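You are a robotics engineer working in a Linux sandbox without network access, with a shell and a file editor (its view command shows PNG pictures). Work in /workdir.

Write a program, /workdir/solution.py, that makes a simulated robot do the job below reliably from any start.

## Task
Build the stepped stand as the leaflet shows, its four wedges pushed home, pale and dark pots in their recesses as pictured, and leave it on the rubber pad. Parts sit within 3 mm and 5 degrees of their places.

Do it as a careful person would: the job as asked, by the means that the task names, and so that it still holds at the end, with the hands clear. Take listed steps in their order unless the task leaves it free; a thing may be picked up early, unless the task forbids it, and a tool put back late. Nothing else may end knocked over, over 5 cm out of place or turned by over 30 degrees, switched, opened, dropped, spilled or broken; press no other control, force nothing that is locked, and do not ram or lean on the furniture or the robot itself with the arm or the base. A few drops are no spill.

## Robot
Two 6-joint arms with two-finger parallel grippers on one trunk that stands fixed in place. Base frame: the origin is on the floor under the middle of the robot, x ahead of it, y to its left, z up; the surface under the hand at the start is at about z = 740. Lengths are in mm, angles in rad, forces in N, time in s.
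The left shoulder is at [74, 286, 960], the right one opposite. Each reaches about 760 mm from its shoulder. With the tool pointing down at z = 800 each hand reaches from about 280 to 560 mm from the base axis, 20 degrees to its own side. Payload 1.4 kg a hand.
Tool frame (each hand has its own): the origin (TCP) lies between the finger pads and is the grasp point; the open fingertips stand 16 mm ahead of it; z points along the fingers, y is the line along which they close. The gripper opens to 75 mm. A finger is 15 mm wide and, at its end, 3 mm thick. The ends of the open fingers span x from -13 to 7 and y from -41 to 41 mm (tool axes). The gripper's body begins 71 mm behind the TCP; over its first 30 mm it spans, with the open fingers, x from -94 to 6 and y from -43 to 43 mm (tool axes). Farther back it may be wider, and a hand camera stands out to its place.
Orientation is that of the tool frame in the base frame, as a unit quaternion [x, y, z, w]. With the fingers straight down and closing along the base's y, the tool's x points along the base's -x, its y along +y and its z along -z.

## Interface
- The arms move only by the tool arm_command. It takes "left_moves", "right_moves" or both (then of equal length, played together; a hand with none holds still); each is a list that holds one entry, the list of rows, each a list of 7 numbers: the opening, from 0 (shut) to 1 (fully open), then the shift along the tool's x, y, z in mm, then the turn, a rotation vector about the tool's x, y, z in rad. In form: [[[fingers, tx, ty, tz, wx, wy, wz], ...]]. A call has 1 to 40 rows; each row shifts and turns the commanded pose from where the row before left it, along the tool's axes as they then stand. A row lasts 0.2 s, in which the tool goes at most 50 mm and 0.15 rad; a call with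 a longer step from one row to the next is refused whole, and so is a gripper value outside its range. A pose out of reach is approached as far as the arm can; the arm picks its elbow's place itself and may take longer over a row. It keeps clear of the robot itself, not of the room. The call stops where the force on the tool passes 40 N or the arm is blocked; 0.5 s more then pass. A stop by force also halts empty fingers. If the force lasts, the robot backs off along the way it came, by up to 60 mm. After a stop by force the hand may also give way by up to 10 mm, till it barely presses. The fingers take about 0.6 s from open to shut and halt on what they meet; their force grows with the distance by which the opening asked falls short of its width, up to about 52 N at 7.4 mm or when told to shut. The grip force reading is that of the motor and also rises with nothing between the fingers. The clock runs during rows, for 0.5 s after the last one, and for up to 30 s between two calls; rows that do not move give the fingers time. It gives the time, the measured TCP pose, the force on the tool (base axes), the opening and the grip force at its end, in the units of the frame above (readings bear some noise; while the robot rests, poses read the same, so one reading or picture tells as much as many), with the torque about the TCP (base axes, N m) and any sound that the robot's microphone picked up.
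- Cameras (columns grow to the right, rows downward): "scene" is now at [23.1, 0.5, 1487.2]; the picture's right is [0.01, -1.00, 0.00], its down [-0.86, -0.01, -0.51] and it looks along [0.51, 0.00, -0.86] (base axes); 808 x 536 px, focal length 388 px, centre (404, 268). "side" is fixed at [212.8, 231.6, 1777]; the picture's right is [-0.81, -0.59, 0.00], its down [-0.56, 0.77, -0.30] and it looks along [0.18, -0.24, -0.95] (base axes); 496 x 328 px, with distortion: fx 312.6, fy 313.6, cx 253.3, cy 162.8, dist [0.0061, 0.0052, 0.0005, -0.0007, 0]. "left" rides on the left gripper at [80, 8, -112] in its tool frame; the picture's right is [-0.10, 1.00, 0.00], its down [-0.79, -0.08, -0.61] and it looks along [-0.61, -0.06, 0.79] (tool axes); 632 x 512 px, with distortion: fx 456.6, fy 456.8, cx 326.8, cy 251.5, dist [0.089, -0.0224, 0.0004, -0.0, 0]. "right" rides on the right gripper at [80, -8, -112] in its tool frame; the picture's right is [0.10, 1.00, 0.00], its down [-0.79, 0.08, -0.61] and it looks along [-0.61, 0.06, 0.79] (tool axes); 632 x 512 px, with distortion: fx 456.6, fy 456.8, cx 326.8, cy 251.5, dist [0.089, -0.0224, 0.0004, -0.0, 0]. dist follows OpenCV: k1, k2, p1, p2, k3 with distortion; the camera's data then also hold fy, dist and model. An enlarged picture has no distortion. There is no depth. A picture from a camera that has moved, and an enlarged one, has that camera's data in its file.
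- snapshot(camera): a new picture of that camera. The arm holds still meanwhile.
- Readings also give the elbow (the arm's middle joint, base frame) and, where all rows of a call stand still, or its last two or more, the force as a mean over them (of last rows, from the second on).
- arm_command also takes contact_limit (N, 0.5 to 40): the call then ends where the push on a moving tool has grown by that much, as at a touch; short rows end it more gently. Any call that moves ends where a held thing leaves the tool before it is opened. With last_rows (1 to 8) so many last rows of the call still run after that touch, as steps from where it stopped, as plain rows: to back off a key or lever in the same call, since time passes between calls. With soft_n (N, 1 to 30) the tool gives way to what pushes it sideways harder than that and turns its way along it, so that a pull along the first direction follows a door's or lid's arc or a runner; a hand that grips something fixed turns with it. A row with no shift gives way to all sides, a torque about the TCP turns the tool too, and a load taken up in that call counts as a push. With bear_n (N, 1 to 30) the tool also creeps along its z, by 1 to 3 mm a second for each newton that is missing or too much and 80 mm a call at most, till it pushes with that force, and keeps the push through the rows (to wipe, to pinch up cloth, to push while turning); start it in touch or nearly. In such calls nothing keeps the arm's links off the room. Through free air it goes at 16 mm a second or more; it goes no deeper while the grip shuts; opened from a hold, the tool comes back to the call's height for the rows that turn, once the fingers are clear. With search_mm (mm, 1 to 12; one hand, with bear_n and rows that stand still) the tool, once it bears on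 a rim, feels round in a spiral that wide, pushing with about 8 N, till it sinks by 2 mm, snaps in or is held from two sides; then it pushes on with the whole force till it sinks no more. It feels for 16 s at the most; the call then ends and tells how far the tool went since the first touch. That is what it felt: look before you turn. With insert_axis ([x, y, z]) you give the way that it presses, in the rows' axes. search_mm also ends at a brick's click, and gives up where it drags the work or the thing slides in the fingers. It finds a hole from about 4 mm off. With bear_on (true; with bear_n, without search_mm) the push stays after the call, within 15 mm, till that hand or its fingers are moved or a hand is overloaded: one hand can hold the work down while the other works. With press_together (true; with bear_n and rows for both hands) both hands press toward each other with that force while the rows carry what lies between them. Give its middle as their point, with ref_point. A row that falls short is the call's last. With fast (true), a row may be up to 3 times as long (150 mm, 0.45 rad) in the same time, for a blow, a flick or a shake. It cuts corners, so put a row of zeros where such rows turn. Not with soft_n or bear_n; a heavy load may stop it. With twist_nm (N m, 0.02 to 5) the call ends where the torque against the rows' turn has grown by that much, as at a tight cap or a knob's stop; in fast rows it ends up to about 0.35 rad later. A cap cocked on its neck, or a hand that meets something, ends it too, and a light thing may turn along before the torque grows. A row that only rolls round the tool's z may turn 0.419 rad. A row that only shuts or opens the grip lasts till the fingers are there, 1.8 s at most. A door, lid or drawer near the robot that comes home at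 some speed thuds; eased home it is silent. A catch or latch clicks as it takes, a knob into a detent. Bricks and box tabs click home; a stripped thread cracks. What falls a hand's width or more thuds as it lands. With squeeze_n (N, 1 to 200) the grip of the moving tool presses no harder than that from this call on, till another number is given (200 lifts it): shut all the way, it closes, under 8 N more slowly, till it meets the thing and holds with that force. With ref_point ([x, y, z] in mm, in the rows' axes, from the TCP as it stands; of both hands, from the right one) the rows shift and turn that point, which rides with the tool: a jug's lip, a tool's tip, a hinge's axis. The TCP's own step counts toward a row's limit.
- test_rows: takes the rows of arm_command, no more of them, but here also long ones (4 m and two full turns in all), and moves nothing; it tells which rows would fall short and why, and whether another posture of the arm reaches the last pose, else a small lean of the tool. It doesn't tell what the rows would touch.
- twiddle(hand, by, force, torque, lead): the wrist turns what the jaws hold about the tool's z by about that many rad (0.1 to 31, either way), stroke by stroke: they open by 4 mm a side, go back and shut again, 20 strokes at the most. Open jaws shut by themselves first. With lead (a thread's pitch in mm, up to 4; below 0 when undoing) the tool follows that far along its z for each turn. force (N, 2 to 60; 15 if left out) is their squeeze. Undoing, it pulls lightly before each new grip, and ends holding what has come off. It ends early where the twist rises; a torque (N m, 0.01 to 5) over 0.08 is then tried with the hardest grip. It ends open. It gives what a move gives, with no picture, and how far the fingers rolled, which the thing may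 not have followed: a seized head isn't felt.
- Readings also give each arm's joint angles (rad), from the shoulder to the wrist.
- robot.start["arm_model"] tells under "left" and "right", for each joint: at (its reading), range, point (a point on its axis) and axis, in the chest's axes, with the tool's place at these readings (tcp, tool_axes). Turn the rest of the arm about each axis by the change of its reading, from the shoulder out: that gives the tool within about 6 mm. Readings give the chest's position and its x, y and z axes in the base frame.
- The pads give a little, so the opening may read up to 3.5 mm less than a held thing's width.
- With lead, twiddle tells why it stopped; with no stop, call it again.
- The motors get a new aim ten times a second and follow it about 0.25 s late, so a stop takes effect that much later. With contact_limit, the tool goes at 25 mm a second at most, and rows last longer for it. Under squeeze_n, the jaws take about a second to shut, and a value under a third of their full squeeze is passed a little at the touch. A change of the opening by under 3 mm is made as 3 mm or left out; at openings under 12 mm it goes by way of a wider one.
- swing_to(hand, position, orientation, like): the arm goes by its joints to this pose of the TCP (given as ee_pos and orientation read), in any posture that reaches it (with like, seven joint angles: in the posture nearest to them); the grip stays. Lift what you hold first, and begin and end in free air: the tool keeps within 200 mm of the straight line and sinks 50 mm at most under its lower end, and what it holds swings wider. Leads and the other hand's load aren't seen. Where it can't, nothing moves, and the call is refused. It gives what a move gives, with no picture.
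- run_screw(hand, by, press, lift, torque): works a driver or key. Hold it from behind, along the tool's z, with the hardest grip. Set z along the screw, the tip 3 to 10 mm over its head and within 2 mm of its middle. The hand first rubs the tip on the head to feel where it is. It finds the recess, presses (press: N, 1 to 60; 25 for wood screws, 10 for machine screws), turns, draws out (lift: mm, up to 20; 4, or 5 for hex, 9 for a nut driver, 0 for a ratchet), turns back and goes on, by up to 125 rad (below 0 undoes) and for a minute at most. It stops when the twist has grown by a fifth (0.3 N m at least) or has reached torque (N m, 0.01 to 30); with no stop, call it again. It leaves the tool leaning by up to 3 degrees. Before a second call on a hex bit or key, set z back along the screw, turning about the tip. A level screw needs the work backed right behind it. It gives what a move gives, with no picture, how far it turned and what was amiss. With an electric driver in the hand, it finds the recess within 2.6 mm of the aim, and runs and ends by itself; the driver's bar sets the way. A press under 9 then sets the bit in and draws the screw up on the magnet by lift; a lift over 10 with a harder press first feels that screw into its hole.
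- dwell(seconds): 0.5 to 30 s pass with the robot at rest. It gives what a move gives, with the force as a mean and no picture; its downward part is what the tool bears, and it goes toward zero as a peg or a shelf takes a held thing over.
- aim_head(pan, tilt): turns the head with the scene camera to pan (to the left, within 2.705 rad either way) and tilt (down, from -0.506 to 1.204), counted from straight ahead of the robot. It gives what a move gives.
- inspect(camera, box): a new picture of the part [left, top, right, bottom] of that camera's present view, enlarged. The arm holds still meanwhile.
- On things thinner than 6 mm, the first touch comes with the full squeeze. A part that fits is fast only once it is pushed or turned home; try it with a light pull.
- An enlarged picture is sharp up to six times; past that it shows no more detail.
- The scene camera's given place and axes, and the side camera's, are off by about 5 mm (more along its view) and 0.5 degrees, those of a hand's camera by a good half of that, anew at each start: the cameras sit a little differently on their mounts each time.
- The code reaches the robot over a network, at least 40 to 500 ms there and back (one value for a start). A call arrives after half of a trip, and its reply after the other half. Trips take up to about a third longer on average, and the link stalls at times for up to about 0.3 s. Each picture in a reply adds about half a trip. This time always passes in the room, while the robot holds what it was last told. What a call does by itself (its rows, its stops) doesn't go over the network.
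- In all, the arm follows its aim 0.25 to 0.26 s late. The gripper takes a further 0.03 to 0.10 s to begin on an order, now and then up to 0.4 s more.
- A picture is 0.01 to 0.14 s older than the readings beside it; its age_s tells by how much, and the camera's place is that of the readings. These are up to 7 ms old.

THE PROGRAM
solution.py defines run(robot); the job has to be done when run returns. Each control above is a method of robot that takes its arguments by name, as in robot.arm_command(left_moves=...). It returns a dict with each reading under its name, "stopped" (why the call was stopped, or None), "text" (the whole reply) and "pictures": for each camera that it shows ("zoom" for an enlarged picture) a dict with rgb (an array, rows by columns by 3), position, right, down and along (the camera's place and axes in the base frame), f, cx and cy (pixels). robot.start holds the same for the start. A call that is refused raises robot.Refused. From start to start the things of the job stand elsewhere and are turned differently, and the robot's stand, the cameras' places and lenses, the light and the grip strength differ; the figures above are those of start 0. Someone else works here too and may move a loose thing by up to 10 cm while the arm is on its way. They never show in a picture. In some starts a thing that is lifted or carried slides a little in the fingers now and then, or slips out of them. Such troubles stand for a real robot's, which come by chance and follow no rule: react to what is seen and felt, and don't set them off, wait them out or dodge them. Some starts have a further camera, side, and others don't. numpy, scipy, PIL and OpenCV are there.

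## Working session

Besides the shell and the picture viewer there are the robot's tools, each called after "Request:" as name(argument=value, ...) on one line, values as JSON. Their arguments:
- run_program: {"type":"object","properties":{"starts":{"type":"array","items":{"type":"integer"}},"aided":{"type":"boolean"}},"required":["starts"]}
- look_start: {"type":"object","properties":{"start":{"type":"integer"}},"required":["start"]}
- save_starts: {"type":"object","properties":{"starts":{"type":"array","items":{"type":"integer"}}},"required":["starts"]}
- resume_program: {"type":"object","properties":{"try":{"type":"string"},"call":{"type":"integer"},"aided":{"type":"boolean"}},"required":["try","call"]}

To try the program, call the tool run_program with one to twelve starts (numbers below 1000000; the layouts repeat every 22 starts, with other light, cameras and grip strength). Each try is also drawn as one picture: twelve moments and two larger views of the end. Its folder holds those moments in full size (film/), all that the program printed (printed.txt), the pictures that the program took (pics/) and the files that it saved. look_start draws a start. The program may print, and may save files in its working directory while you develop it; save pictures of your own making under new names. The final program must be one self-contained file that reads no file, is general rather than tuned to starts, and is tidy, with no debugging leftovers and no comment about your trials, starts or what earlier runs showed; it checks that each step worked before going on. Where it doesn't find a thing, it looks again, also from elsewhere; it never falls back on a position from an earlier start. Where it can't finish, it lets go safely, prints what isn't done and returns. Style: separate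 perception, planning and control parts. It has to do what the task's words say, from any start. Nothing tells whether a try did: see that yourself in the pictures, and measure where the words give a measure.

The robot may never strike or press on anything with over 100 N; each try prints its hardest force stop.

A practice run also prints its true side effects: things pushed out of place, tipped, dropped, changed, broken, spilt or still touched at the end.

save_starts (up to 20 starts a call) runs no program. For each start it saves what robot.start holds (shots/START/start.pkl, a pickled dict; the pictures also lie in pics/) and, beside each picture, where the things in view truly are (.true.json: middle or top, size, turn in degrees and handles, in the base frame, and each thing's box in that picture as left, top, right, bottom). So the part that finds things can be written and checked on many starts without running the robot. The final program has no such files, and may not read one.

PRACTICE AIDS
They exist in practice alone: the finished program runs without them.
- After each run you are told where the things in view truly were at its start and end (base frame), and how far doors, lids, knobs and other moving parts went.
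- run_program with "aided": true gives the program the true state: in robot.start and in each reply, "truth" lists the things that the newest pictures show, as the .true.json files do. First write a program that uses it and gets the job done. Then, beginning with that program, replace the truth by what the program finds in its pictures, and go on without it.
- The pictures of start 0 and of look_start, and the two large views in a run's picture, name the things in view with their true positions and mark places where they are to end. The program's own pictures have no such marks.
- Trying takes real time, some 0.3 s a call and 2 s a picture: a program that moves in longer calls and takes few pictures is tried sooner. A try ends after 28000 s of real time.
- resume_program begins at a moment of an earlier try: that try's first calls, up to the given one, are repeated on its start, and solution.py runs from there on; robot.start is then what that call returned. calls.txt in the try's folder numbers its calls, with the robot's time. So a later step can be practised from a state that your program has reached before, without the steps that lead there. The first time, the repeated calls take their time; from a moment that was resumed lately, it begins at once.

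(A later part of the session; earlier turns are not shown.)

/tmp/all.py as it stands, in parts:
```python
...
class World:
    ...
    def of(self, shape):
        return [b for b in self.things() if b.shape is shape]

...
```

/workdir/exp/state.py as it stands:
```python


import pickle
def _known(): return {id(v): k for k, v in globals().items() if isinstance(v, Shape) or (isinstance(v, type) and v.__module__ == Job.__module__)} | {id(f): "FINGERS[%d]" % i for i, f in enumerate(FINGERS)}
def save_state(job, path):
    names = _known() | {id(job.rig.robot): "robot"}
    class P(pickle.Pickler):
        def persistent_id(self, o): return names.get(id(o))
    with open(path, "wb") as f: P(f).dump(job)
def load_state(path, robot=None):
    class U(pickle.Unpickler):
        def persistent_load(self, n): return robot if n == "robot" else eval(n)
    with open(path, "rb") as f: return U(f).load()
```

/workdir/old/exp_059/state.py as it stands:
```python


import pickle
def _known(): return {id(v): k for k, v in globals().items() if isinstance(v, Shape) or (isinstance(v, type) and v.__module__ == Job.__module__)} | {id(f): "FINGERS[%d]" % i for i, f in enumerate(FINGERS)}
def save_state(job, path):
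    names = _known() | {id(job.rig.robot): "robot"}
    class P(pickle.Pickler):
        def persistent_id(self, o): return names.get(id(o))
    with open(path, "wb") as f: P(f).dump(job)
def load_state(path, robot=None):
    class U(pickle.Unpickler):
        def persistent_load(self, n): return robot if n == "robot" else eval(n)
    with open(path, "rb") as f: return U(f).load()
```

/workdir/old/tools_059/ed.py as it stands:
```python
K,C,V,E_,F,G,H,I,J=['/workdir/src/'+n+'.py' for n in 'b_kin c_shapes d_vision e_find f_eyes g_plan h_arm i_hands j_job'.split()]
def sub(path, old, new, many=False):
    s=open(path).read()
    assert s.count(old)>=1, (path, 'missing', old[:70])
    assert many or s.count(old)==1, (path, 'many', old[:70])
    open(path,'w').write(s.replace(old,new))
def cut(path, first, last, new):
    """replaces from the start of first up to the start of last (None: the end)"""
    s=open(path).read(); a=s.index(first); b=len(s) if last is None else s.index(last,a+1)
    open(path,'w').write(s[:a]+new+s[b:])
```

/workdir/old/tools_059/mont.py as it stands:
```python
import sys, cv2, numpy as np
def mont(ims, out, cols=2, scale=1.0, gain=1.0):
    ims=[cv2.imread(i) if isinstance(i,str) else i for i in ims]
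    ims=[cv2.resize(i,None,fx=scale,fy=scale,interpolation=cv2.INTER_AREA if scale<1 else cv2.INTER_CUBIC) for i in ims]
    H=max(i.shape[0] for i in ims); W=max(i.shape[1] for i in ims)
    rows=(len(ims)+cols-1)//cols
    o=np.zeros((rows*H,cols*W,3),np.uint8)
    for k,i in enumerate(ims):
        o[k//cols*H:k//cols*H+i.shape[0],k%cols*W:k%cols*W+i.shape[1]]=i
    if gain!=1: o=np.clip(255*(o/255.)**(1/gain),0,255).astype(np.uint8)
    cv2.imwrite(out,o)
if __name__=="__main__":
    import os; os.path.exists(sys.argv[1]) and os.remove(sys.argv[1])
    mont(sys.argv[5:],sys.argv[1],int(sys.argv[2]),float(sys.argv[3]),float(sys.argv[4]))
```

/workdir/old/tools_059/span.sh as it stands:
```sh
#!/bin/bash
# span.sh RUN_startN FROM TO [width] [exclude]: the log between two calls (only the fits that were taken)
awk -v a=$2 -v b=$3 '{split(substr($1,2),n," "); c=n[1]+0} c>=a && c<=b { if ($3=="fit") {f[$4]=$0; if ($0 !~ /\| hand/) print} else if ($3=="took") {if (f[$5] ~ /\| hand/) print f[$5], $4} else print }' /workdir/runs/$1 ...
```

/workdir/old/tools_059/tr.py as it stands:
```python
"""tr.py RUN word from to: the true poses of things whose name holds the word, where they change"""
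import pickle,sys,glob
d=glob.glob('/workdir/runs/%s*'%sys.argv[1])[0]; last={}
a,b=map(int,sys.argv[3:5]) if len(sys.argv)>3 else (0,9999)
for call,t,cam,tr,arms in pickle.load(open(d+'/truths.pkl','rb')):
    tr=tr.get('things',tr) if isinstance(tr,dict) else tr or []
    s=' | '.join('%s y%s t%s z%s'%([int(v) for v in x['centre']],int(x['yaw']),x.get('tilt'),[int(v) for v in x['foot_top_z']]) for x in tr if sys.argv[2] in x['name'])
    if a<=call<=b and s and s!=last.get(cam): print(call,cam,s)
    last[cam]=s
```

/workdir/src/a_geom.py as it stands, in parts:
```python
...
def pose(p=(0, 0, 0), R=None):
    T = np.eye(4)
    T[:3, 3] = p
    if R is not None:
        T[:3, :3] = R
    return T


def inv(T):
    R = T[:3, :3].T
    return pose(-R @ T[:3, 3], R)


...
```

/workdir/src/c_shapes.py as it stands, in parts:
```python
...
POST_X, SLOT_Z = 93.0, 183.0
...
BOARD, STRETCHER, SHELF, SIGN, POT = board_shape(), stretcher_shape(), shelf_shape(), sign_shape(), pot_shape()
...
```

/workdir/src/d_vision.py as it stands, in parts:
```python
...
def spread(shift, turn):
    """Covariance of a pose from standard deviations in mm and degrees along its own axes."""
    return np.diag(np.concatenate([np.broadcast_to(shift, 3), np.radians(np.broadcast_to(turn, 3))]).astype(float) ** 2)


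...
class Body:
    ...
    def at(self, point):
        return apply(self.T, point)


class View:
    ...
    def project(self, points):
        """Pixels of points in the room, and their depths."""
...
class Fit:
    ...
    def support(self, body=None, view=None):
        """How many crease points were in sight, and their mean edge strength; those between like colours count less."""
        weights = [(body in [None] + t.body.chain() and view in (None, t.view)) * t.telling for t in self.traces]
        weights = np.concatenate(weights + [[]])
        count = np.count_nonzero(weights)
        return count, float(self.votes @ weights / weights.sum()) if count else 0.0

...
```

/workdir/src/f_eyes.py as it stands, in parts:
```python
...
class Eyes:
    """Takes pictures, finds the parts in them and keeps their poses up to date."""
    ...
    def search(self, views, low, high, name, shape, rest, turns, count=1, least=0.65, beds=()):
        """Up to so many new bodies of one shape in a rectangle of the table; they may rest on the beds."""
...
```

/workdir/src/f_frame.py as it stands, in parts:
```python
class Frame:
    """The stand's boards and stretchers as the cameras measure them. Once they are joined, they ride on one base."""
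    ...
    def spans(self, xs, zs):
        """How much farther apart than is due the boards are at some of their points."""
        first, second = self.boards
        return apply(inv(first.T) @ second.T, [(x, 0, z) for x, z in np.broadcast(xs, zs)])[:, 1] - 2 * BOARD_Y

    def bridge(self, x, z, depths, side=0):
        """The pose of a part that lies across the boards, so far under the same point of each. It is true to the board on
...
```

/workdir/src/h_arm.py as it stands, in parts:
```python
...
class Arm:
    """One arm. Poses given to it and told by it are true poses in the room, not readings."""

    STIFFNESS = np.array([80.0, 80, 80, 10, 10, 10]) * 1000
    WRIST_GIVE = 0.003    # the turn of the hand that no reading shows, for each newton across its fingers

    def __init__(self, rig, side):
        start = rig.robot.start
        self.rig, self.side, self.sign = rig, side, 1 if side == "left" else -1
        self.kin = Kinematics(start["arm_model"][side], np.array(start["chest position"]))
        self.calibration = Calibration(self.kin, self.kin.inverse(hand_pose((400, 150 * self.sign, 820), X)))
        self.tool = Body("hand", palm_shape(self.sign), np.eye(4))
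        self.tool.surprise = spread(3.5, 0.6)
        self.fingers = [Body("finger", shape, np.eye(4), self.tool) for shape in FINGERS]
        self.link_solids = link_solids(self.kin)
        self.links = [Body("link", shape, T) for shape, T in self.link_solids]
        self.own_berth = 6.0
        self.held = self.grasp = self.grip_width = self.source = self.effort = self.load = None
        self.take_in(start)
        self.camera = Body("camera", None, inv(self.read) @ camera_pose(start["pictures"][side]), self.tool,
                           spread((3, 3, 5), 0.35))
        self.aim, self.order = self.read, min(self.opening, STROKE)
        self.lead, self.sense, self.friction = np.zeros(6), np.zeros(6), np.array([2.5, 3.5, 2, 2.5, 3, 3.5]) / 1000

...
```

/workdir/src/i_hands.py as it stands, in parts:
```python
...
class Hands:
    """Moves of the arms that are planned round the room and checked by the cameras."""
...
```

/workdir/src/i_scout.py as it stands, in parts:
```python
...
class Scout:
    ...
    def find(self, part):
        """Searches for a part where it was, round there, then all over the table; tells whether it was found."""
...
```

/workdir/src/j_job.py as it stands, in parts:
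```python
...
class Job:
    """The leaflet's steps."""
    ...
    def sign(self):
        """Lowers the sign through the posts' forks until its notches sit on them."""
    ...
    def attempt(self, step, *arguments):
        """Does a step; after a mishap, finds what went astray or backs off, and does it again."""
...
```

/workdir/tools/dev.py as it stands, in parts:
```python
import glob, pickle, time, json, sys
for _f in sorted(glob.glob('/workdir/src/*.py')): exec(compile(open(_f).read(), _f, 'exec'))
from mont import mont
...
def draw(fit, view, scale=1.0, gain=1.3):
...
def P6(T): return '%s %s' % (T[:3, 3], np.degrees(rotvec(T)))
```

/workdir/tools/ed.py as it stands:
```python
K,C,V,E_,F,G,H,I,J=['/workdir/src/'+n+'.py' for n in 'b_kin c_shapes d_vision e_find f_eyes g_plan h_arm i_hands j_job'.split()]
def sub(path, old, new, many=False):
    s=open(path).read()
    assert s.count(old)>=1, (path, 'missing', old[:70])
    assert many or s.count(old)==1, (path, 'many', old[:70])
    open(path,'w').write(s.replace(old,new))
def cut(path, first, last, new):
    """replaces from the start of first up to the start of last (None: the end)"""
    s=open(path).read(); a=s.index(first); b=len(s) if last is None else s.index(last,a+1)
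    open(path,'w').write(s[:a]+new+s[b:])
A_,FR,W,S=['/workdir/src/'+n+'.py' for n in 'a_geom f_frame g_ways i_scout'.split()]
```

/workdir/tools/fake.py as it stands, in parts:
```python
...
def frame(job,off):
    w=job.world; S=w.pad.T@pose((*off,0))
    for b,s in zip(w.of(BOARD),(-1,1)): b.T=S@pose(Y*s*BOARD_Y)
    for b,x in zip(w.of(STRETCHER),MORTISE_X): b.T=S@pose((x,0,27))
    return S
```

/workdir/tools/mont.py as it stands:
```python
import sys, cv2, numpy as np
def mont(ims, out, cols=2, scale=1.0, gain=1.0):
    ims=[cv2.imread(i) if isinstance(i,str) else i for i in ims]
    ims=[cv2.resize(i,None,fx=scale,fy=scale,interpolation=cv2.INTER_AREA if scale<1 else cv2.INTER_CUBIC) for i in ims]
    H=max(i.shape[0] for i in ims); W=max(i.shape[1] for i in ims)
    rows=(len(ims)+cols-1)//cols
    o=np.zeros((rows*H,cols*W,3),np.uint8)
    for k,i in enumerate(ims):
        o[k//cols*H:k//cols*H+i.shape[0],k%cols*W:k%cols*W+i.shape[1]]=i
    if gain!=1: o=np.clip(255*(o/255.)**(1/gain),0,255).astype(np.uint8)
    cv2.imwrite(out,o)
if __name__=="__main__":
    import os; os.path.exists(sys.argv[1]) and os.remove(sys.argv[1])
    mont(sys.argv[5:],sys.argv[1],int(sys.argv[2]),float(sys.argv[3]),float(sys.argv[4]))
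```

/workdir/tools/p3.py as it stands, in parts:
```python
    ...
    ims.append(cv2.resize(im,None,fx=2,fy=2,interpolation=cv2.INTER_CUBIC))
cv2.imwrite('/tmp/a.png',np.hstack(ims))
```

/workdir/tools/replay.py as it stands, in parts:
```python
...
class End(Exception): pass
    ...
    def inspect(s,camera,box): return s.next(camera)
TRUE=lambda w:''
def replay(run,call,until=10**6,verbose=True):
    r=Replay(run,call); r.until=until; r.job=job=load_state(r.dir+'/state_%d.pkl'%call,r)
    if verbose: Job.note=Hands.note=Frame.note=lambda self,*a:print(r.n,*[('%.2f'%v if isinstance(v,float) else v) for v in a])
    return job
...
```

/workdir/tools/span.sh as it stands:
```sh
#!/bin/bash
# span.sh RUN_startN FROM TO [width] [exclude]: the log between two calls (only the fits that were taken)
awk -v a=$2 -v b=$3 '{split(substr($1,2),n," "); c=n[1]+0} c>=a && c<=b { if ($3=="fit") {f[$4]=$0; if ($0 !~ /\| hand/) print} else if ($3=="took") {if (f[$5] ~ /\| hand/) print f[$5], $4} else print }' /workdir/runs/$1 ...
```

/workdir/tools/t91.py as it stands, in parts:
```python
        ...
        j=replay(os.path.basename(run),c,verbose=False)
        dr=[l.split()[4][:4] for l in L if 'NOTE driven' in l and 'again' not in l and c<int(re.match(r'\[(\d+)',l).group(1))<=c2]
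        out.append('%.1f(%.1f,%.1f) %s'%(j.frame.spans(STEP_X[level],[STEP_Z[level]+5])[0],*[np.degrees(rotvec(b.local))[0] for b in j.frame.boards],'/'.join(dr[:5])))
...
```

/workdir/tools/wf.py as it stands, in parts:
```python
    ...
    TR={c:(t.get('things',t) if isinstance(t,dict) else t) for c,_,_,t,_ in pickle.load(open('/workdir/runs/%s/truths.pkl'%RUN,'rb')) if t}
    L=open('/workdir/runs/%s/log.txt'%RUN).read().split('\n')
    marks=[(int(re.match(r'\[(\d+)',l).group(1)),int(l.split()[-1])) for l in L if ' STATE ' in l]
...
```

```bash
cd /workdir && tools/span.sh 065_start113 909 990 210 "\] [lr] [0-9]+ at|> |drive |route|chose" | cut -c1-210 | head -48; grep -n "driven\|NOTE left sign" runs/065_start113/log.txt | awk -F'[][ ]' '$2>1080 && $2<1490' | cut -c1-120 | sed 's/NOTE //; s/yaw.*//' | awk '{printf "%s %s|", $1,$4}' | cut -c1-900
```

```text
[909] fit 433 415/0.83 634/0.75 | hand 0/0.00 d[0.6 -0.4 0.1] [0 0.2 -0 ]; shelf 306/0.76 d[-0.3 -0.7 -0.5] [-0.3 -0.1 -0.1]; stand 852/0.76 d[-0 -0 -0] [0 -0 -0] calm
[909] left shelf True 10.15 [-0.3 -0.7 -0.5] [-0.3 -0.1 -0.1] 
[909] STATE sign step 17
[910] l 25 at [302.1 399.3 999.5] miss [-2.1 0.7 0.5] F [-0.1 -0.4 0.3] o 71.90
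[911] fit 435 352/0.84 | stand 352/0.84 d[0.2 0.6 0 ] [-0 0 0]; board 178/0.85 d[0.2 0.1 0 ] [-0.2 0 -0.2]; board 108/0.83 d[-0 0.5 0.1] [0.5 0 0.3]; stretcher 28/0.78 d[-0.1 -0.3 0.1] [-0 -2.5 -0.1]
[911] fit 436 353/0.84 | stand 353/0.84 d[-0 0 0] [-0 0 -0]; board 178/0.85 d[0 -0 0] [-0 0 -0]; board 110/0.82 d[-0 0.1 0 ] [0 0 0]; stretcher 27/0.80 d[-0 -0 0] [-0 -0.1 -0 ]
[911] watch [303.9 -114.8 744 ] [0 0 1.6] [0.2 -86 0 ] [-0.2 0 -0.2] 0.85 [-0 86.6 0.1] [0.5 0 0.3] 0.82
[911] fit 437 575/0.85 | shelf 186/0.84 d[-0.7 -0.6 0 ] [-0 -0.2 0 ]; shelf 151/0.82 d[-0.7 -0.3 0 ] [-0 -0 0]; shelf 238/0.88 d[-0.4 -0.5 0 ] [-0 -0 -0.1]
[912] l 25 at [493.2 -65.7 834.8] miss [-2.3 -0 -3.7] F [-4.2 1.6 0.3] o 22.30
[913] l 3 at [492.3 -67 832.6] miss [-1.3 1.3 -1.5] F [0.4 1 0 ] o 22.30
[914] fit 438 609/0.79 | hand 0/0.00 d[0.1 -1.1 0.9] [-0.1 0.4 -0.2]; sign 70/0.91 d[-1.3 -1.6 0 ] [-0 2.5 -0.1] calm
[915] l 5 at [490.7 -70.3 802.3] miss [0.8 3 -0.2] F [-1.2 0.7 0.7] o 22.30
[916] l 3 at [493.4 -66.1 802.6] miss [-2 -1.2 -0.6] F [-0.9 -0.1 -0.5] o 22.30
[917] l 3 at [493.3 -64.6 799.3] miss [-1.9 -2.7 2.8] F [0 -0.3 0.2] o 22.30
[918] l 3 at [487.9 -67.2 798.8] miss [3.5 -0.1 3.3] F [0.8 0.1 0.1] o 22.30
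[919] fit 441 566/0.77 | hand 0/0.00 d[0.4 -0.8 -0.8] [-0.3 0.3 0 ]; sign 70/0.85 d[0.8 -4.3 -0.3] [-0.3 -1.4 0.3] WIDE
[920] l 4 at [488.9 -72 786.4] miss [2.3 0.6 1.7] F [-0.7 0.6 0.5] o 22.30
[921] l 3 at [489.4 -71.5 786 ] miss [1.8 0.1 2.1] F [-0.2 1.2 -0.4] o 22.30
[922] l 3 at [490.6 -72.8 789.3] miss [0.5 1.5 -1.2] F [2.7 -1.2 -0.8] o 22.30
[923] l 3 at [490.5 -71.7 787.8] miss [0.6 0.3 0.3] F [0.4 0.3 -0.4] o 22.30
[924] l 3 at [492.1 -71.5 788.1] miss [-0.9 0.1 -2.5] F [-0.4 0.4 0.9] o 22.30
[925] l 3 at [491.5 -70.7 786.6] miss [-0.3 -0.6 -0.9] F [-1.6 0.2 1 ] o 22.30
[926] l 3 at [491.6 -71.5 785.2] miss [-0.4 0.1 0.4] F [-0.8 0.8 0.2] o 22.30
[927] l 1 at [491.7 -71.4 785.8] miss [-0.6 0 -0.2] F [-0.5 1.3 -0.1] o 5.00
[928] l 6 at [490.7 -69.9 806 ] miss [1 -1.5 4.7] F [0.7 -0.3 -0.7] o 5.00
[929] fit 442 537/0.73 | hand 61/0.79 d[0.4 -0.8 0.6] [0.1 0.2 -0.2]; sign 61/0.79 d[-0 0.6 0.4] [0.7 -0.8 -0.2] calm
[930] l 19 at [400.7 -83 1000.5] miss [-4.1 -0.4 1 ] F [0 0.1 0.3] o 5.00
[931] l 3 at [395.6 -83.9 999.8] miss [1.1 0.5 1.8] F [0.9 -0.6 0.4] o 5.00
[933] fit 446 118/0.86 620/0.82 | hand 214/0.76 d[0.8 0.3 -0.3] [0.2 0 0 ]; sign 214/0.76 d[-0.1 -2 0.9] [-0.7 0 0.1]; stand 302/0.86 d[0.1 0.1 0 ] [-0 0 -0.1]; board 135/0.86 d[0.1 0.2 0 ] [0 0 -0.1] WIDE
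[934] l 4 at [396.5 -82.6 994.5] miss [0.4 0.8 -0.5] F [-0.6 1.1 -0.9] o 5.00
[935] l 8 at [396.1 -82.4 992 ] miss [0.8 0.6 -1.7] F [0.9 -1.1 -0.4] o 5.00
[937] fit 447 157/0.87 632/0.79 | hand 225/0.69 d[-1.8 -0.7 0.2] [-0.4 0.6 -0.3]; sign 225/0.69 d[-0 -0.2 0 ] [-0 0 0]; stand 347/0.86 d[-0.1 0 0 ] [-0 0 0]; board 131/0.85 d[-0 0.1 0 ] [0 -0 -0] calm
[937] line [-1.1 -1.6 0 ] -3.90
[938] l 8 at [395.7 -82.5 988.8] miss [1.1 0.9 1.5] F [1.3 -0.6 0.9] o 5.00
[940] fit 449 163/0.86 621/0.81 | hand 211/0.76 d[-0.5 -0.1 -0.3] [-0 0 0]; sign 211/0.76 d[0 0.4 0 ] [0 0 0]; stand 354/0.85 d[-0 -0 0] [-0 0 0]; board 129/0.84 d[0 0 0] [0 -0 -0] calm
[940] line [-1.3 -0.5 0 ] -0.30
[941] l 8 at [396.3 -81.9 990.6] miss [0.5 -0 -0.3] F [0.2 -0.9 -0.6] o 5.00
[943] fit 451 156/0.87 614/0.80 | hand 213/0.73 d[0.1 -0.4 0.3] [-0.1 0.1 -0 ]; sign 213/0.73 d[-0 0 -0.1] [0.1 0 0 ]; stand 346/0.85 d[0 0 0] [-0 0 0]; board 130/0.82 d[-0 0.1 0 ] [0 -0 -0] calm
[943] line [-0.8 0 0 ] -1.22
[944] l 6 at [396.5 -81.2 986.6] miss [0.3 -0.8 -2.4] F [-0.4 -0.6 0.4] o 5.00
[945] l 6 at [396.9 -80.8 982.2] miss [-0.1 -1.1 -1.5] F [0.5 0.5 -0.2] o 5.00
[946] l 6 at [396.9 -81 977.2] miss [-0 -0.9 -1 ] F [0.1 0.1 0.4] o 5.00
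[947] l 6 at [396.7 -81.5 972.9] miss [0.2 -0.5 -0.9] F [-0.3 0.8 0.2] o 5.00
[948] l 6 at [396.8 -81.4 970.8] miss [0 -0.6 1.2] F [-0.5 0.6 -0.7] o 5.00
[949] l 6 at [397.1 -81.6 971.4] miss [-0.3 -0.4 0.6] F [-1.4 1 -1.5] o 5.00
[950] l 4 at [397.1 -81.6 971.4] miss [-0.3 -0.4 -0.1] F [-1.2 -0.2 -0.8] o 5.00
[952] fit 453 200/0.83 644/0.81 | hand 188/0.74 d[-0.3 -0.3 0.6] [0.2 -0.1 0.2]; sign 188/0.74 d[0 0 0.3] [-0.2 0.1 0 ]; stand 403/0.84 d[-0.1 0.1 0 ] [-0 0 -0]; board 98/0.84 d[-0.1 0 0 ] [-0 -0 0] calm
[952] driven 17.55 
2161:[1105 16.37|2175:[1114 -1.79|2188:[1122 -1.84|2211:[1136 -1.87|2250:[1159 -2.49|2284:[1180 -2.70|2313:[1198 -2.40|2352:[1222 -2.36|2392:[1246 -2.27|2409:[1257 -2.59|2464:[1281 15.52|2478:[1290 -1.36|2496:[1301 -1.85|2514:[1312 -1.55|2552:[1335 -1.14|2575:[1349 -1.33|2594:[1361 -1.13|2608:[1370 -1.16|2631:[1384 -1.22|2644:[1392 -1.10|2696:[1415 -3.36|2716:[1427 20.19|2731:[1436 7.84|2770:[1460 -1.17|2799:[1477 9.27|2808:[1482 sign|
```

```bash
cd /workdir && grep -n "^def TRUE" -A12 exp/debug.py | cut -c1-200; cat tools/tr.py | cut -c1-200; python3 tools/tr.py 065_start113 905 1010 "sign board" 2>&1 | head -12 | cut -c1-200; ls runs/065_start113/f46[0-3]*; grep "fit 46[0-9]\|fit 45[4-9]" runs/065_start113/log.txt | sed 's/  */ /g' | cut -c1-175 | head -8
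```

```text
46:def TRUE(word):
47-    t = _n.get("truth") or []
48-    t = t.get("things", t) if isinstance(t, dict) else t
49-    return " ".join("%s yaw %s tilt %s z %s;" % (x.get("centre"), x.get("yaw"), x.get("tilt"), x.get("foot_top_z")) for x in t if word in x["name"]) if isinstance(t, list) else str(t)[:300]
50-Rig.picture = picture
51-def _draw(fit, view):
52-    im = np.clip(255 * (view.rgb[..., ::-1] / 255.) ** (1 / 1.3), 0, 255).astype(np.uint8).copy(); k = 0
53-    for t in fit.traces:
54-        v = fit.votes[k:k + len(t)]; k += len(t)
55-        if t.view is not view: continue
56-        for p, s in zip(view.project(t.body.at(t.local))[0], v):
57-            c = (0, 255, 0) if s > 0.5 else (0, 255, 255) if s > 0.2 else (0, 0, 255)
58-            cv2.circle(im, tuple(int(x) for x in np.rint(p * 16)), 14, c, -1, cv2.LINE_AA, 4)
import pickle,sys
T=pickle.load(open('/workdir/runs/%s/truths.pkl'%sys.argv[1],'rb')); a,b=int(sys.argv[2]),int(sys.argv[3]); words=sys.argv[4].split(','); zmin=float(sys.argv[5]) if len(sys.argv)>5 else 750
last=None
for c,t,cam,tr,_ in T:
    if a<=c<=b and tr:
        tr=tr.get('things',tr) if isinstance(tr,dict) else tr
        s=' '.join('%s%s y%.0f t%s;'%(x['name'][:7],[int(v) for v in x['centre']],x.get('yaw') or 0,x.get('tilt')) for x in tr if any(w in x['name'] for w in words) and 'centre' in x and x['centre'][2
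        if s!=last: print(c,cam[0],s)
        last=s
908 l 
runs/065_start113/f460_0.jpg
runs/065_start113/f460_1.jpg
runs/065_start113/f461_0.jpg
runs/065_start113/f461_1.jpg
runs/065_start113/f462_0.jpg
runs/065_start113/f462_1.jpg
runs/065_start113/f463_0.jpg
runs/065_start113/f463_1.jpg
[952 1347s] fit 454 0.4s 192/0.84 658/0.81 | hand 189/0.74 d[ 0.2 -0.4 0.1] [ 0.2 -0.3 0.3]; sign 189/0.74 d[0. 1. 0.2] [-0. 0.2 0. ]; stand 409/0.85 d[-0.1 0. 0. ] [-0. 0. -0
[957 1352s] fit 455 0.3s 145/0.81 641/0.81 | hand 180/0.73 d[-0.3 -0.1 -0.9] [-0.1 0.1 0. ]; sign 180/0.73 d[-0. -0.1 -0.2] [ 0.1 0.1 -0. ]; stand 394/0.84 d[-0. -0.1 -0. ] [-
[957 1352s] fit 456 0.4s 136/0.81 644/0.82 | hand 178/0.73 d[ 0.4 -0.1 -1.7] [-0.1 -0.1 0.1]; sign 178/0.73 d[-0. -0.4 -0.4] [0.2 0.1 0. ]; stand 389/0.85 d[-0. -0.1 0. ] [-0.
[960 1355s] fit 457 0.3s 144/0.82 625/0.82 | hand 179/0.75 d[ 0.3 -0.3 -0.2] [-0.1 0.1 0. ]; sign 179/0.75 d[-0. -0. -0.2] [ 0.1 0.1 -0. ]; stand 384/0.84 d[0. 0. 0.] [-0. 0. 
[960 1355s] fit 458 0.4s 141/0.82 625/0.82 | hand 178/0.75 d[-0. -0.6 -0.6] [-0.2 0.1 0.1]; sign 178/0.75 d[-0. -0.2 -0.3] [0.2 0.2 0. ]; stand 382/0.85 d[0. 0. 0.] [-0. 0. -0
[963 1358s] fit 459 0.4s 141/0.82 632/0.82 | hand 178/0.74 d[-0.2 0. -0.2] [ 0. -0. 0.]; sign 178/0.74 d[ 0. -0. 0.] [0. 0. 0.]; stand 385/0.84 d[-0. -0. -0.] [-0. 0. 0.]; boa
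[963 1358s] fit 460 0.4s 141/0.81 634/0.82 | hand 178/0.75 d[-0.4 -0.2 -0.6] [-0.1 -0. 0.1]; sign 178/0.75 d[-0. -0.2 -0.1] [0.1 0.1 0.1]; stand 387/0.85 d[-0. -0. 0.] [-0. 0.
[967 1363s] fit 461 0.3s 149/0.82 634/0.82 | hand 185/0.76 d[ 0.1 1. -0.7] [-0.2 0. -0. ]; sign 185/0.76 d[0. 0.2 0.2] [-0.1 0. 0.1]; stand 388/0.84 d[-0. 0.2 0. ] [-0. 0. -0.
```

```bash
cd /workdir/tools && cat > t.py <<'E'
from replay import *
job=replay('065_start113',909,968,verbose=False)
fits=[]
_f=Eyes.fit
def fit(self,*a,**k):
    f=_f(self,*a,**k); fits.append(f); return f
Eyes.fit=fit
Job.note=Hands.note=Frame.note=lambda *a:None
try: job.sign()
except End: pass
f=fits[-1]; part=job.world.of(SIGN)[0]
ims=[]
for v in f.views[:2]:
    im=draw(f,v,1.0); ims.append(im)
v=f.views[1]
def crop(pt,r=50,s=4):
    c=v.project(np.array([pt]))[0][0]; x0,y0=int(c[0]-r),int(c[1]-r*1.2)
    im=draw(f,v,s,1.8); return im[max(0,y0*s):int(y0+2.4*r)*s,max(0,x0*s):(x0+2*r)*s]
cs=[cv2.resize(crop(part.at((0,y,15))),(400,480)) for y in (95,-95)]
cv2.imwrite('/tmp/a.png',np.hstack(cs+[cv2.resize(ims[0],(592,480))]))
print(P6(inv(job.frame.bridge(POST_X,SLOT_Z,(0,0)))@part.T), job.frame.spans(POST_X,[SLOT_Z]))
E
python3 t.py
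```

```text
Traceback (most recent call last):
  File "/workdir/tools/t.py", line 9, in <module>
    try: job.sign()
         ~~~~~~~~^^
  File "/workdir/src/j_job.py", line 294, in sign
    self.hands.make_way()
    ~~~~~~~~~~~~~~~~~~~^^
  File "/workdir/src/i_hands.py", line 51, in make_way
    self.park(arm)
    ~~~~~~~~~^^^^^
  File "/workdir/src/i_hands.py", line 45, in park
    self.travel(arm, self.rest_pose(arm))
    ~~~~~~~~~~~^^^^^^^^^^^^^^^^^^^^^^^^^^
  File "/workdir/src/i_hands.py", line 18, in travel
    route = self.planner(arm, ignore).route(T)
  File "/workdir/src/g_plan.py", line 130, in route
    start, end = self.clear_above(A), self.clear_above(B)
                 ~~~~~~~~~~~~~~~~^^^
  File "/workdir/src/g_plan.py", line 108, in clear_above
    here = self.clearance(T, room)
  File "/workdir/src/g_plan.py", line 74, in clearance
    (upper_arm, upper_pose, _), berth = solids[-3], arm.own_berth
                                                    ^^^^^^^^^^^^^
AttributeError: 'Arm' object has no attribute 'own_berth'
```

View /tmp/a.png

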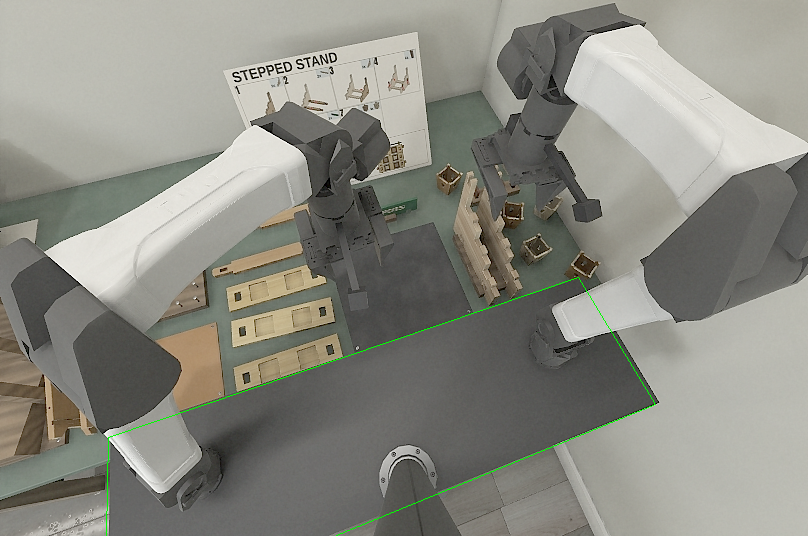

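```bash
cd /workdir && python3 - <<'E'
exec(open('/workdir/tools/ed.py').read())
sub(H,'''        self.own_berth = 6.0
''','')
sub(H,'''for each newton across its fingers
''','''for each newton across its fingers
    own_berth = 6.0       # the room that the hand leaves to the robot itself; it grows whenever the robot asks for more
''')
E
cd tools; rm /tmp/a.png; python3 t.py && ls /tmp/a.png
```

```text
Traceback (most recent call last):
  File "/workdir/tools/t.py", line 9, in <module>
    try: job.sign()
         ~~~~~~~~^^
  File "/workdir/src/j_job.py", line 308, in sign
    self.porter.fetch(arm, [part], sign_grasps(arm.sign), later, doubt=spread((1, 3, 0.1), (0.1, 2, 0.5)))
    ~~~~~~~~~~~~~~~~~^^^^^^^^^^^^^^^^^^^^^^^^^^^^^^^^^^^^^^^^^^^^^^^^^^^^^^^^^^^^^^^^^^^^^^^^^^^^^^^^^^^^^
  File "/workdir/src/i_scout.py", line 214, in fetch
    hands.lift(arm, 25)
    ~~~~~~~~~~^^^^^^^^^
  File "/workdir/src/i_hands.py", line 133, in lift
    self.measure(arm)
    ~~~~~~~~~~~~^^^^^
  File "/workdir/src/i_hands.py", line 152, in measure
    raise Trouble("the %s can't be made out in the hand" % part.name)
dev.Trouble: the sign can't be made out in the hand
```

```bash
cd /workdir/tools && sed -i "s|sorted(glob.glob('/workdir/src/\*.py'))|sorted(glob.glob(__import__('os').environ.get('SRC','/workdir/src')+'/*.py'))|" dev.py && SRC=/workdir/old/src_065 python3 t.py && ls /tmp/a.png
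```

```text
Traceback (most recent call last):
  File "/workdir/tools/t.py", line 9, in <module>
    try: job.sign()
         ~~~~~~~~^^
  File "/workdir/old/src_065/j_job.py", line 310, in sign
    hands.insert(arm, joint, measure)
    ~~~~~~~~~~~~^^^^^^^^^^^^^^^^^^^^^
  File "/workdir/old/src_065/i_hands.py", line 246, in insert
    if self.seat(arm, joint, measure, offset, vigour):
       ~~~~~~~~~^^^^^^^^^^^^^^^^^^^^^^^^^^^^^^^^^^^^^
  File "/workdir/old/src_065/i_hands.py", line 227, in seat
    self.note("driven", first, TRUE(part.name))
                               ^^^^
NameError: name 'TRUE' is not defined. Did you mean: 'True'?
```

```bash
cd /workdir/tools && sed -i "s|^TRUE=lambda w:''|import builtins; builtins.TRUE=lambda w:''|" replay.py && SRC=/workdir/old/src_065 python3 t.py && ls /tmp/a.png
```

```text
Traceback (most recent call last):
  File "/workdir/old/src_065/h_arm.py", line 22, in call
    reply = getattr(self.robot, name)(**arguments)
  File "/workdir/tools/replay.py", line 25, in arm_command
    def arm_command(s,**k): return s.next('arm_command')
                                   ~~~~~~^^^^^^^^^^^^^^^
  File "/workdir/tools/replay.py", line 23, in next
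    raise End()
replay.End

During handling of the above exception, another exception occurred:

Traceback (most recent call last):
  File "/workdir/tools/t.py", line 9, in <module>
    try: job.sign()
         ~~~~~~~~^^
  File "/workdir/old/src_065/j_job.py", line 310, in sign
    hands.insert(arm, joint, measure)
    ~~~~~~~~~~~~^^^^^^^^^^^^^^^^^^^^^
  File "/workdir/old/src_065/i_hands.py", line 245, in insert
    self.line_up(arm, joint, measure, offset)
    ~~~~~~~~~~~~^^^^^^^^^^^^^^^^^^^^^^^^^^^^^
  File "/workdir/old/src_065/i_hands.py", line 171, in line_up
    arm.play(poses)
    ~~~~~~~~^^^^^^^
  File "/workdir/old/src_065/h_arm.py", line 127, in play
    return self._send(aims)
           ~~~~~~~~~~^^^^^^
  File "/workdir/old/src_065/h_arm.py", line 100, in _send
    reply = self.rig.call("arm_command", **{self.side + "_moves": [rows[i:i + 40]]}, **options)
  File "/workdir/old/src_065/h_arm.py", line 23, in call
    except self.robot.Refused as refusal:
           ^^^^^^^^^^^^^^^^^^
AttributeError: 'Replay' object has no attribute 'Refused'
```

```bash
cd /workdir/tools && sed -i "s|^    last=None|    last=None\n    class Refused(Exception): pass|" replay.py && SRC=/workdir/old/src_065 python3 t.py 2>&1 | tail -3 && ls /tmp/a.png
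```

```text
[ 0.2 -1.3 10.1] [-3.3 -0.  -0. ] [-2.2]
/tmp/a.png
```

View /tmp/a.png

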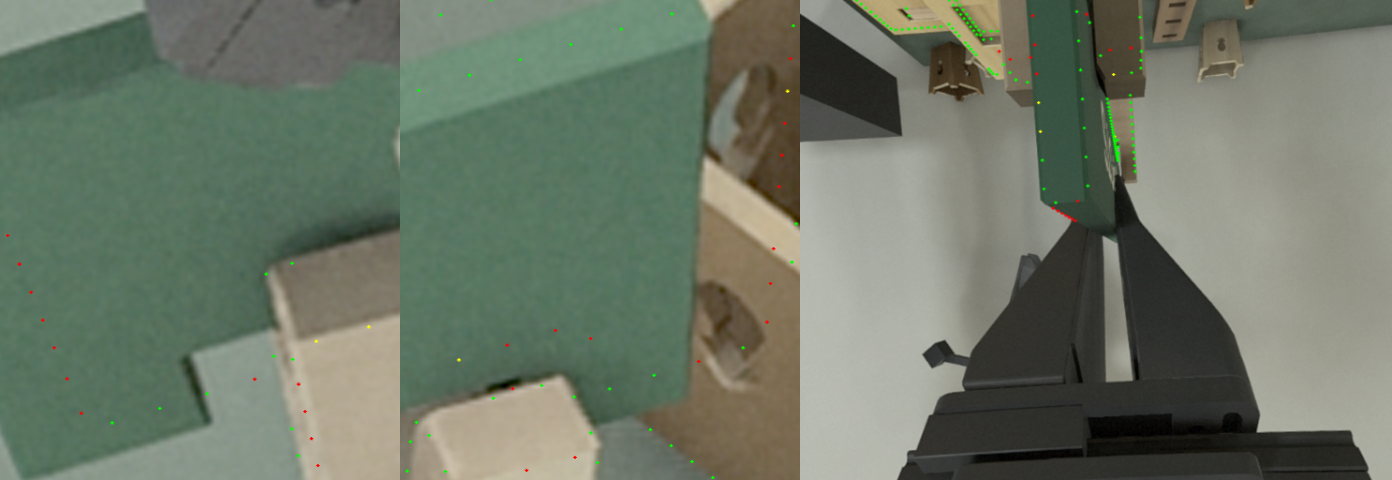

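```bash
cd /workdir && sed -n '/    def fit(self, views, seen, free):/,/    def calibrate_head/p' src/f_eyes.py; sed -n '/^class Fit/,$p' src/d_vision.py
```

```text
    def fit(self, views, seen, free):
        room = self.world.things() + [b for b in seen if b not in self.world.things() and b.shape.tint != DARK]
        fingers = [f for arm in self.rig.arms for f in arm.fingers]
        screens = [b for arm in self.rig.arms for b in arm.links + [arm.tool]] + [self.world.trunk]
        return Fit(views, seen, free, room + fingers, screens).solve()

    def wary_fit(self, views, seen, free):
        """A fit that takes the bodies to be undisturbed, but for those that the pictures show clearly better elsewhere,
        none of them worse, and, with those, the first."""
        doubts = [b.doubt for b in free]

        def trial(disturbed):
            for body, doubt, share in zip(free, doubts, disturbed):
                body.doubt = doubt + max(0.005, share) * body.surprise
            fit = self.fit(views, seen, free)
            fit.undo()
            for body, doubt in zip(free, doubts):
                body.doubt = doubt
            return fit

        def gains(fit, view=None):
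            before, after = (np.array([f.support(body, view) for body in (None, *free)]) for f in (calm, fit))
            return (after - before)[:, 1] * (np.minimum(before, after)[:, 0] >= 10)

        def unharmed(fit):
            return np.min([gains(fit, view) for view in views], 0)[2:] > -0.1

        calm, wide = trial([0] * len(free)), trial([1] * len(free))
        best, better = calm, gains(wide)
        if better.max() > 0.12 and better.sum() > 0.1:
            disturbed = (better[2:] > 0.05) & unharmed(wide)
            best = wide if disturbed.all() else trial([1, *disturbed])
            while not unharmed(best)[disturbed].all():
                disturbed &= unharmed(best)
                best = trial([1, *disturbed])
        best.redo()
        return best

    @staticmethod
    def confirms(fit, body, least=0.5, points=12, view=None):
        count, strength = fit.support(body, view)
        return count >= points and strength >= least

    @staticmethod
    def refutes(fit, body, faintest, points=40):
        count, strength = fit.support(body)
        return count >= points and strength < faintest

    def search(self, views, low, high, name, shape, rest, turns, count=1, least=0.65, beds=()):
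        """Up to so many new bodies of one shape in a rectangle of the table; they may rest on the beds."""
        found, failures, others = [], 0, self.world.things() if shape in (*LOOSE, WEDGE) else self.world.parts
        if count <= 0:
            return found
        apart = max(15, 0.6 * np.ptp(apply(rest, shape.corners), axis=0)[:2].min())
        for score, T in Overhead(views, low, high).candidates(shape, rest, np.radians(turns), count + 14, apart):
            body = Body(name, shape, bedded(shape, T, beds), doubt=resting_doubt(shape, T))
            if len(found) == count or score < 0.25 or failures > 4:
                break
            if any(overlap(body, other) > (13 if shape is POT else 5) for other in others + found):
                continue
            fit = self.fit(views, [body], [body])
            if self.confirms(fit, body, least, 25) and (shape is not WEDGE or self.dark_red(views, body)):
                fit.keep()
                found.append(body)
            else:
                failures += 1
        return found

    def calibrate_head(self, views):
class Fit:
    """Moves the free bodies, within their doubts, until the creases of the seen ones lie on the pictures' edges."""

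    def __init__(self, views, seen, free, room, screens=()):
        self.views, self.seen, self.free = views, seen, free
        self.room, self.screens = list(room), list(screens)
        self.origins = [b.local.copy() for b in free]
        self.prior = block_diag(*(b.doubt for b in free))
        self.state = np.zeros(6 * len(free))
        self.posterior = self.prior
        self.traces = []

    def _set(self, state):
        self.state = state
        for body, origin, d in zip(self.free, self.origins, state.reshape(-1, 6)):
            body.local = origin @ pose(d[:3], rot(d[3:]))

    def _gather(self, radius=None):
        traces = (Trace(v, b, self.room, self.screens) for v in self.views for b in self.seen)
        self.traces = [t for t in traces if len(t) >= 4]
        if not self.traces:
            return False
        self.J = np.vstack([t.linearise(self.free)[1] for t in self.traces])
        self.unsure = np.sqrt(((self.J @ self.prior) * self.J).sum(1))
        self.radius = radius or int(np.clip(3 * np.percentile(self.unsure, 90) + 4, 6, 90))
        self.strength, self.place = (np.vstack(a) for a in zip(*(t.scan(self.radius) for t in self.traces)))
        self.share = np.concatenate([np.full(len(t), min(1.0, math.sqrt(40 / len(t)))) for t in self.traces])
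        return True

    def _match(self, offset, width):
        """The best edge near each point: how far off it is and how much it counts."""
        miss = self.place - offset[:, None]
        vote = self.strength * np.exp(-0.5 * (miss / width) ** 2)
        rows, best = np.arange(len(miss)), vote.argmax(1)
        return miss[rows, best], vote[rows, best]

    def _descend(self, step, widths):
        stiffness = np.linalg.inv(self.prior)
        for width in widths:
            miss, vote = self._match(self.J @ step, width)
            weighted = self.J.T * (vote * self.share / max(0.8, 0.7 * width) ** 2)
            posterior = np.linalg.inv(weighted @ self.J + stiffness)
            step = step + posterior @ (weighted @ miss - stiffness @ (self.state + step))
        total = self.state + step
        score = self._match(self.J @ step, 1.2)[1] @ self.share - 0.5 * total @ stiffness @ total
        return score, step, posterior

    def _guesses(self, count):
        """The most promising of many random poses drawn from the prior."""
        rng = np.random.default_rng(0)
        rows = rng.permutation(len(self.J))[:400]
        J, root = self.J[rows], np.linalg.cholesky(self.prior)
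        scale = max(1.5, 0.22 * np.median(self.unsure))
        draws = rng.standard_normal((count, len(root))) * rng.uniform(0.5, 1.4, (count, 1))
        for shrink in (1.0, 0.5):
            width = max(1.5, scale * shrink)
            span = np.arange(-self.radius, self.radius + 1)
            soft = np.max([np.roll(self.strength[rows], k, 1) * math.exp(-0.5 * (k / width) ** 2)
                           for k in range(-int(2 * width), int(2 * width) + 1)], 0)
            soft -= soft.mean(1, keepdims=True)
            columns = np.rint(draws @ (J @ root).T).astype(int) + self.radius
            gain = soft[np.arange(len(rows)), np.clip(columns, 0, len(span) - 1)] * ((columns >= 0) & (columns < len(span)))
            order = np.argsort(0.5 * (draws ** 2).sum(1) - gain @ self.share[rows])
            best = draws[order[:12]]
            draws = np.vstack([best, np.repeat(best, count // 24, 0)
                               + 0.22 * rng.standard_normal((count // 24 * 12, len(root)))])
        return best[:8] @ root.T, width

    def solve(self):
        if not self._gather():
            return self
        starts, width = [np.zeros_like(self.state)], 2.0
        if np.percentile(self.unsure, 80) > 2:
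            guesses, width = self._guesses(3000)
            starts += list(guesses)
        widths = list(np.geomspace(1.5 * width, 1.2, 7))
        self._set(self.state + max((self._descend(s, widths) for s in starts), key=lambda r: r[0])[1])
        for widths in ((2.0, 1.6, 1.3, 1.0, 1.0), (1.2, 1.0, 0.9, 0.9)):
            if self._gather(radius=6):
                _, step, self.posterior = self._descend(np.zeros_like(self.state), widths)
                self._set(self.state + step)
                self.votes = self._match(self.J @ step, 1.2)[1]
        return self

    def support(self, body=None, view=None):
        """How many crease points were in sight, and their mean edge strength; those between like colours count less."""
        weights = [(body in [None] + t.body.chain() and view in (None, t.view)) * t.telling for t in self.traces]
        weights = np.concatenate(weights + [[]])
        count = np.count_nonzero(weights)
        return count, float(self.votes @ weights / weights.sum()) if count else 0.0

    def keep(self):
        for i, body in enumerate(self.free):
            body.doubt = self.posterior[6 * i:6 * i + 6, 6 * i:6 * i + 6] + spread(0.03, 0.01)

    def undo(self):
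        self.found = self.state
        self._set(np.zeros_like(self.state))

    def redo(self):
        self._set(self.found)
```

```bash
cd /workdir/tools && cat > t.py <<'E'
from replay import *
import re
Job.note=Hands.note=Frame.note=lambda *a:None
fits=[]
_f=Eyes.fit
def fit(self,*a,**k):
    f=_f(self,*a,**k); fits.append(f); return f
Eyes.fit=fit
def ins(self,*a): raise End()
Hands.insert=ins
for st in sys.argv[1:]:
    run='065_start'+st; log=open('/workdir/runs/%s/log.txt'%run).read()
    m=re.search(r'\[(\d+) \d+s\] STATE sign',log)
    if not m: continue
    call=int(m.group(1)); job=replay(run,call,verbose=False); fits.clear()
    try: job.attempt(job.sign)
    except End: pass
    except Exception as e: print(st,'diverged',e); continue
    view=fits[-1].views[1]; part=job.world.of(SIGN)[0]; start=part.local; out=[]
    for shift in range(-10,11,2):
        part.local,part.doubt=start@pose(Y*shift),spread(1.0,0.3)
        f=_f(job.eyes,[view],[part],[part]); out.append((f.support()[1],shift+f.state[1]))
    n=len(re.findall(r'NOTE driven ',log[m.end():log.find('STATE pot')]))
    print(st,'drives',n,'best %.2f at %.1f |'%max(out),' '.join('%.2f'%s for s,_ in out),flush=True)
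E
(SRC=/workdir/old/src_065 python3 t.py 108 110 111 112 113 114 > /tmp/o1 2>&1 & SRC=/workdir/old/src_065 python3 t.py 115 116 117 118 119 > /tmp/o2 2>&1; wait); cut -c1-170 /tmp/o1 /tmp/o2 | tail -14
```

```text
108 drives 3 best 0.93 at 0.0 | 0.68 0.68 0.67 0.68 0.93 0.93 0.93 0.67 0.67 0.65 0.65
110 drives 5 best 0.94 at -0.1 | 0.67 0.69 0.71 0.71 0.94 0.94 0.94 0.74 0.72 0.69 0.68
111 drives 3 best 0.94 at -0.3 | 0.67 0.68 0.69 0.72 0.94 0.94 0.93 0.73 0.72 0.70 0.70
112 drives 4 best 0.92 at -0.2 | 0.66 0.67 0.71 0.72 0.92 0.92 0.92 0.77 0.73 0.71 0.69
113 drives 35 best 0.94 at 5.6 | 0.58 0.58 0.60 0.66 0.72 0.74 0.73 0.94 0.94 0.94 0.67
114 drives 10 best 0.95 at -0.1 | 0.67 0.67 0.71 0.73 0.95 0.95 0.95 0.72 0.73 0.65 0.63
115 drives 3 best 0.93 at -0.2 | 0.73 0.70 0.72 0.70 0.93 0.93 0.93 0.67 0.67 0.68 0.65
116 drives 3 best 0.93 at -0.1 | 0.65 0.66 0.68 0.69 0.93 0.93 0.92 0.70 0.67 0.64 0.62
117 drives 4 best 0.94 at -0.1 | 0.74 0.73 0.73 0.70 0.94 0.94 0.94 0.71 0.70 0.70 0.71
118 drives 5 best 0.95 at -0.3 | 0.70 0.70 0.73 0.74 0.95 0.95 0.95 0.74 0.73 0.73 0.67
119 drives 3 best 0.94 at -0.2 | 0.74 0.74 0.72 0.74 0.94 0.94 0.94 0.73 0.70 0.72 0.72
```

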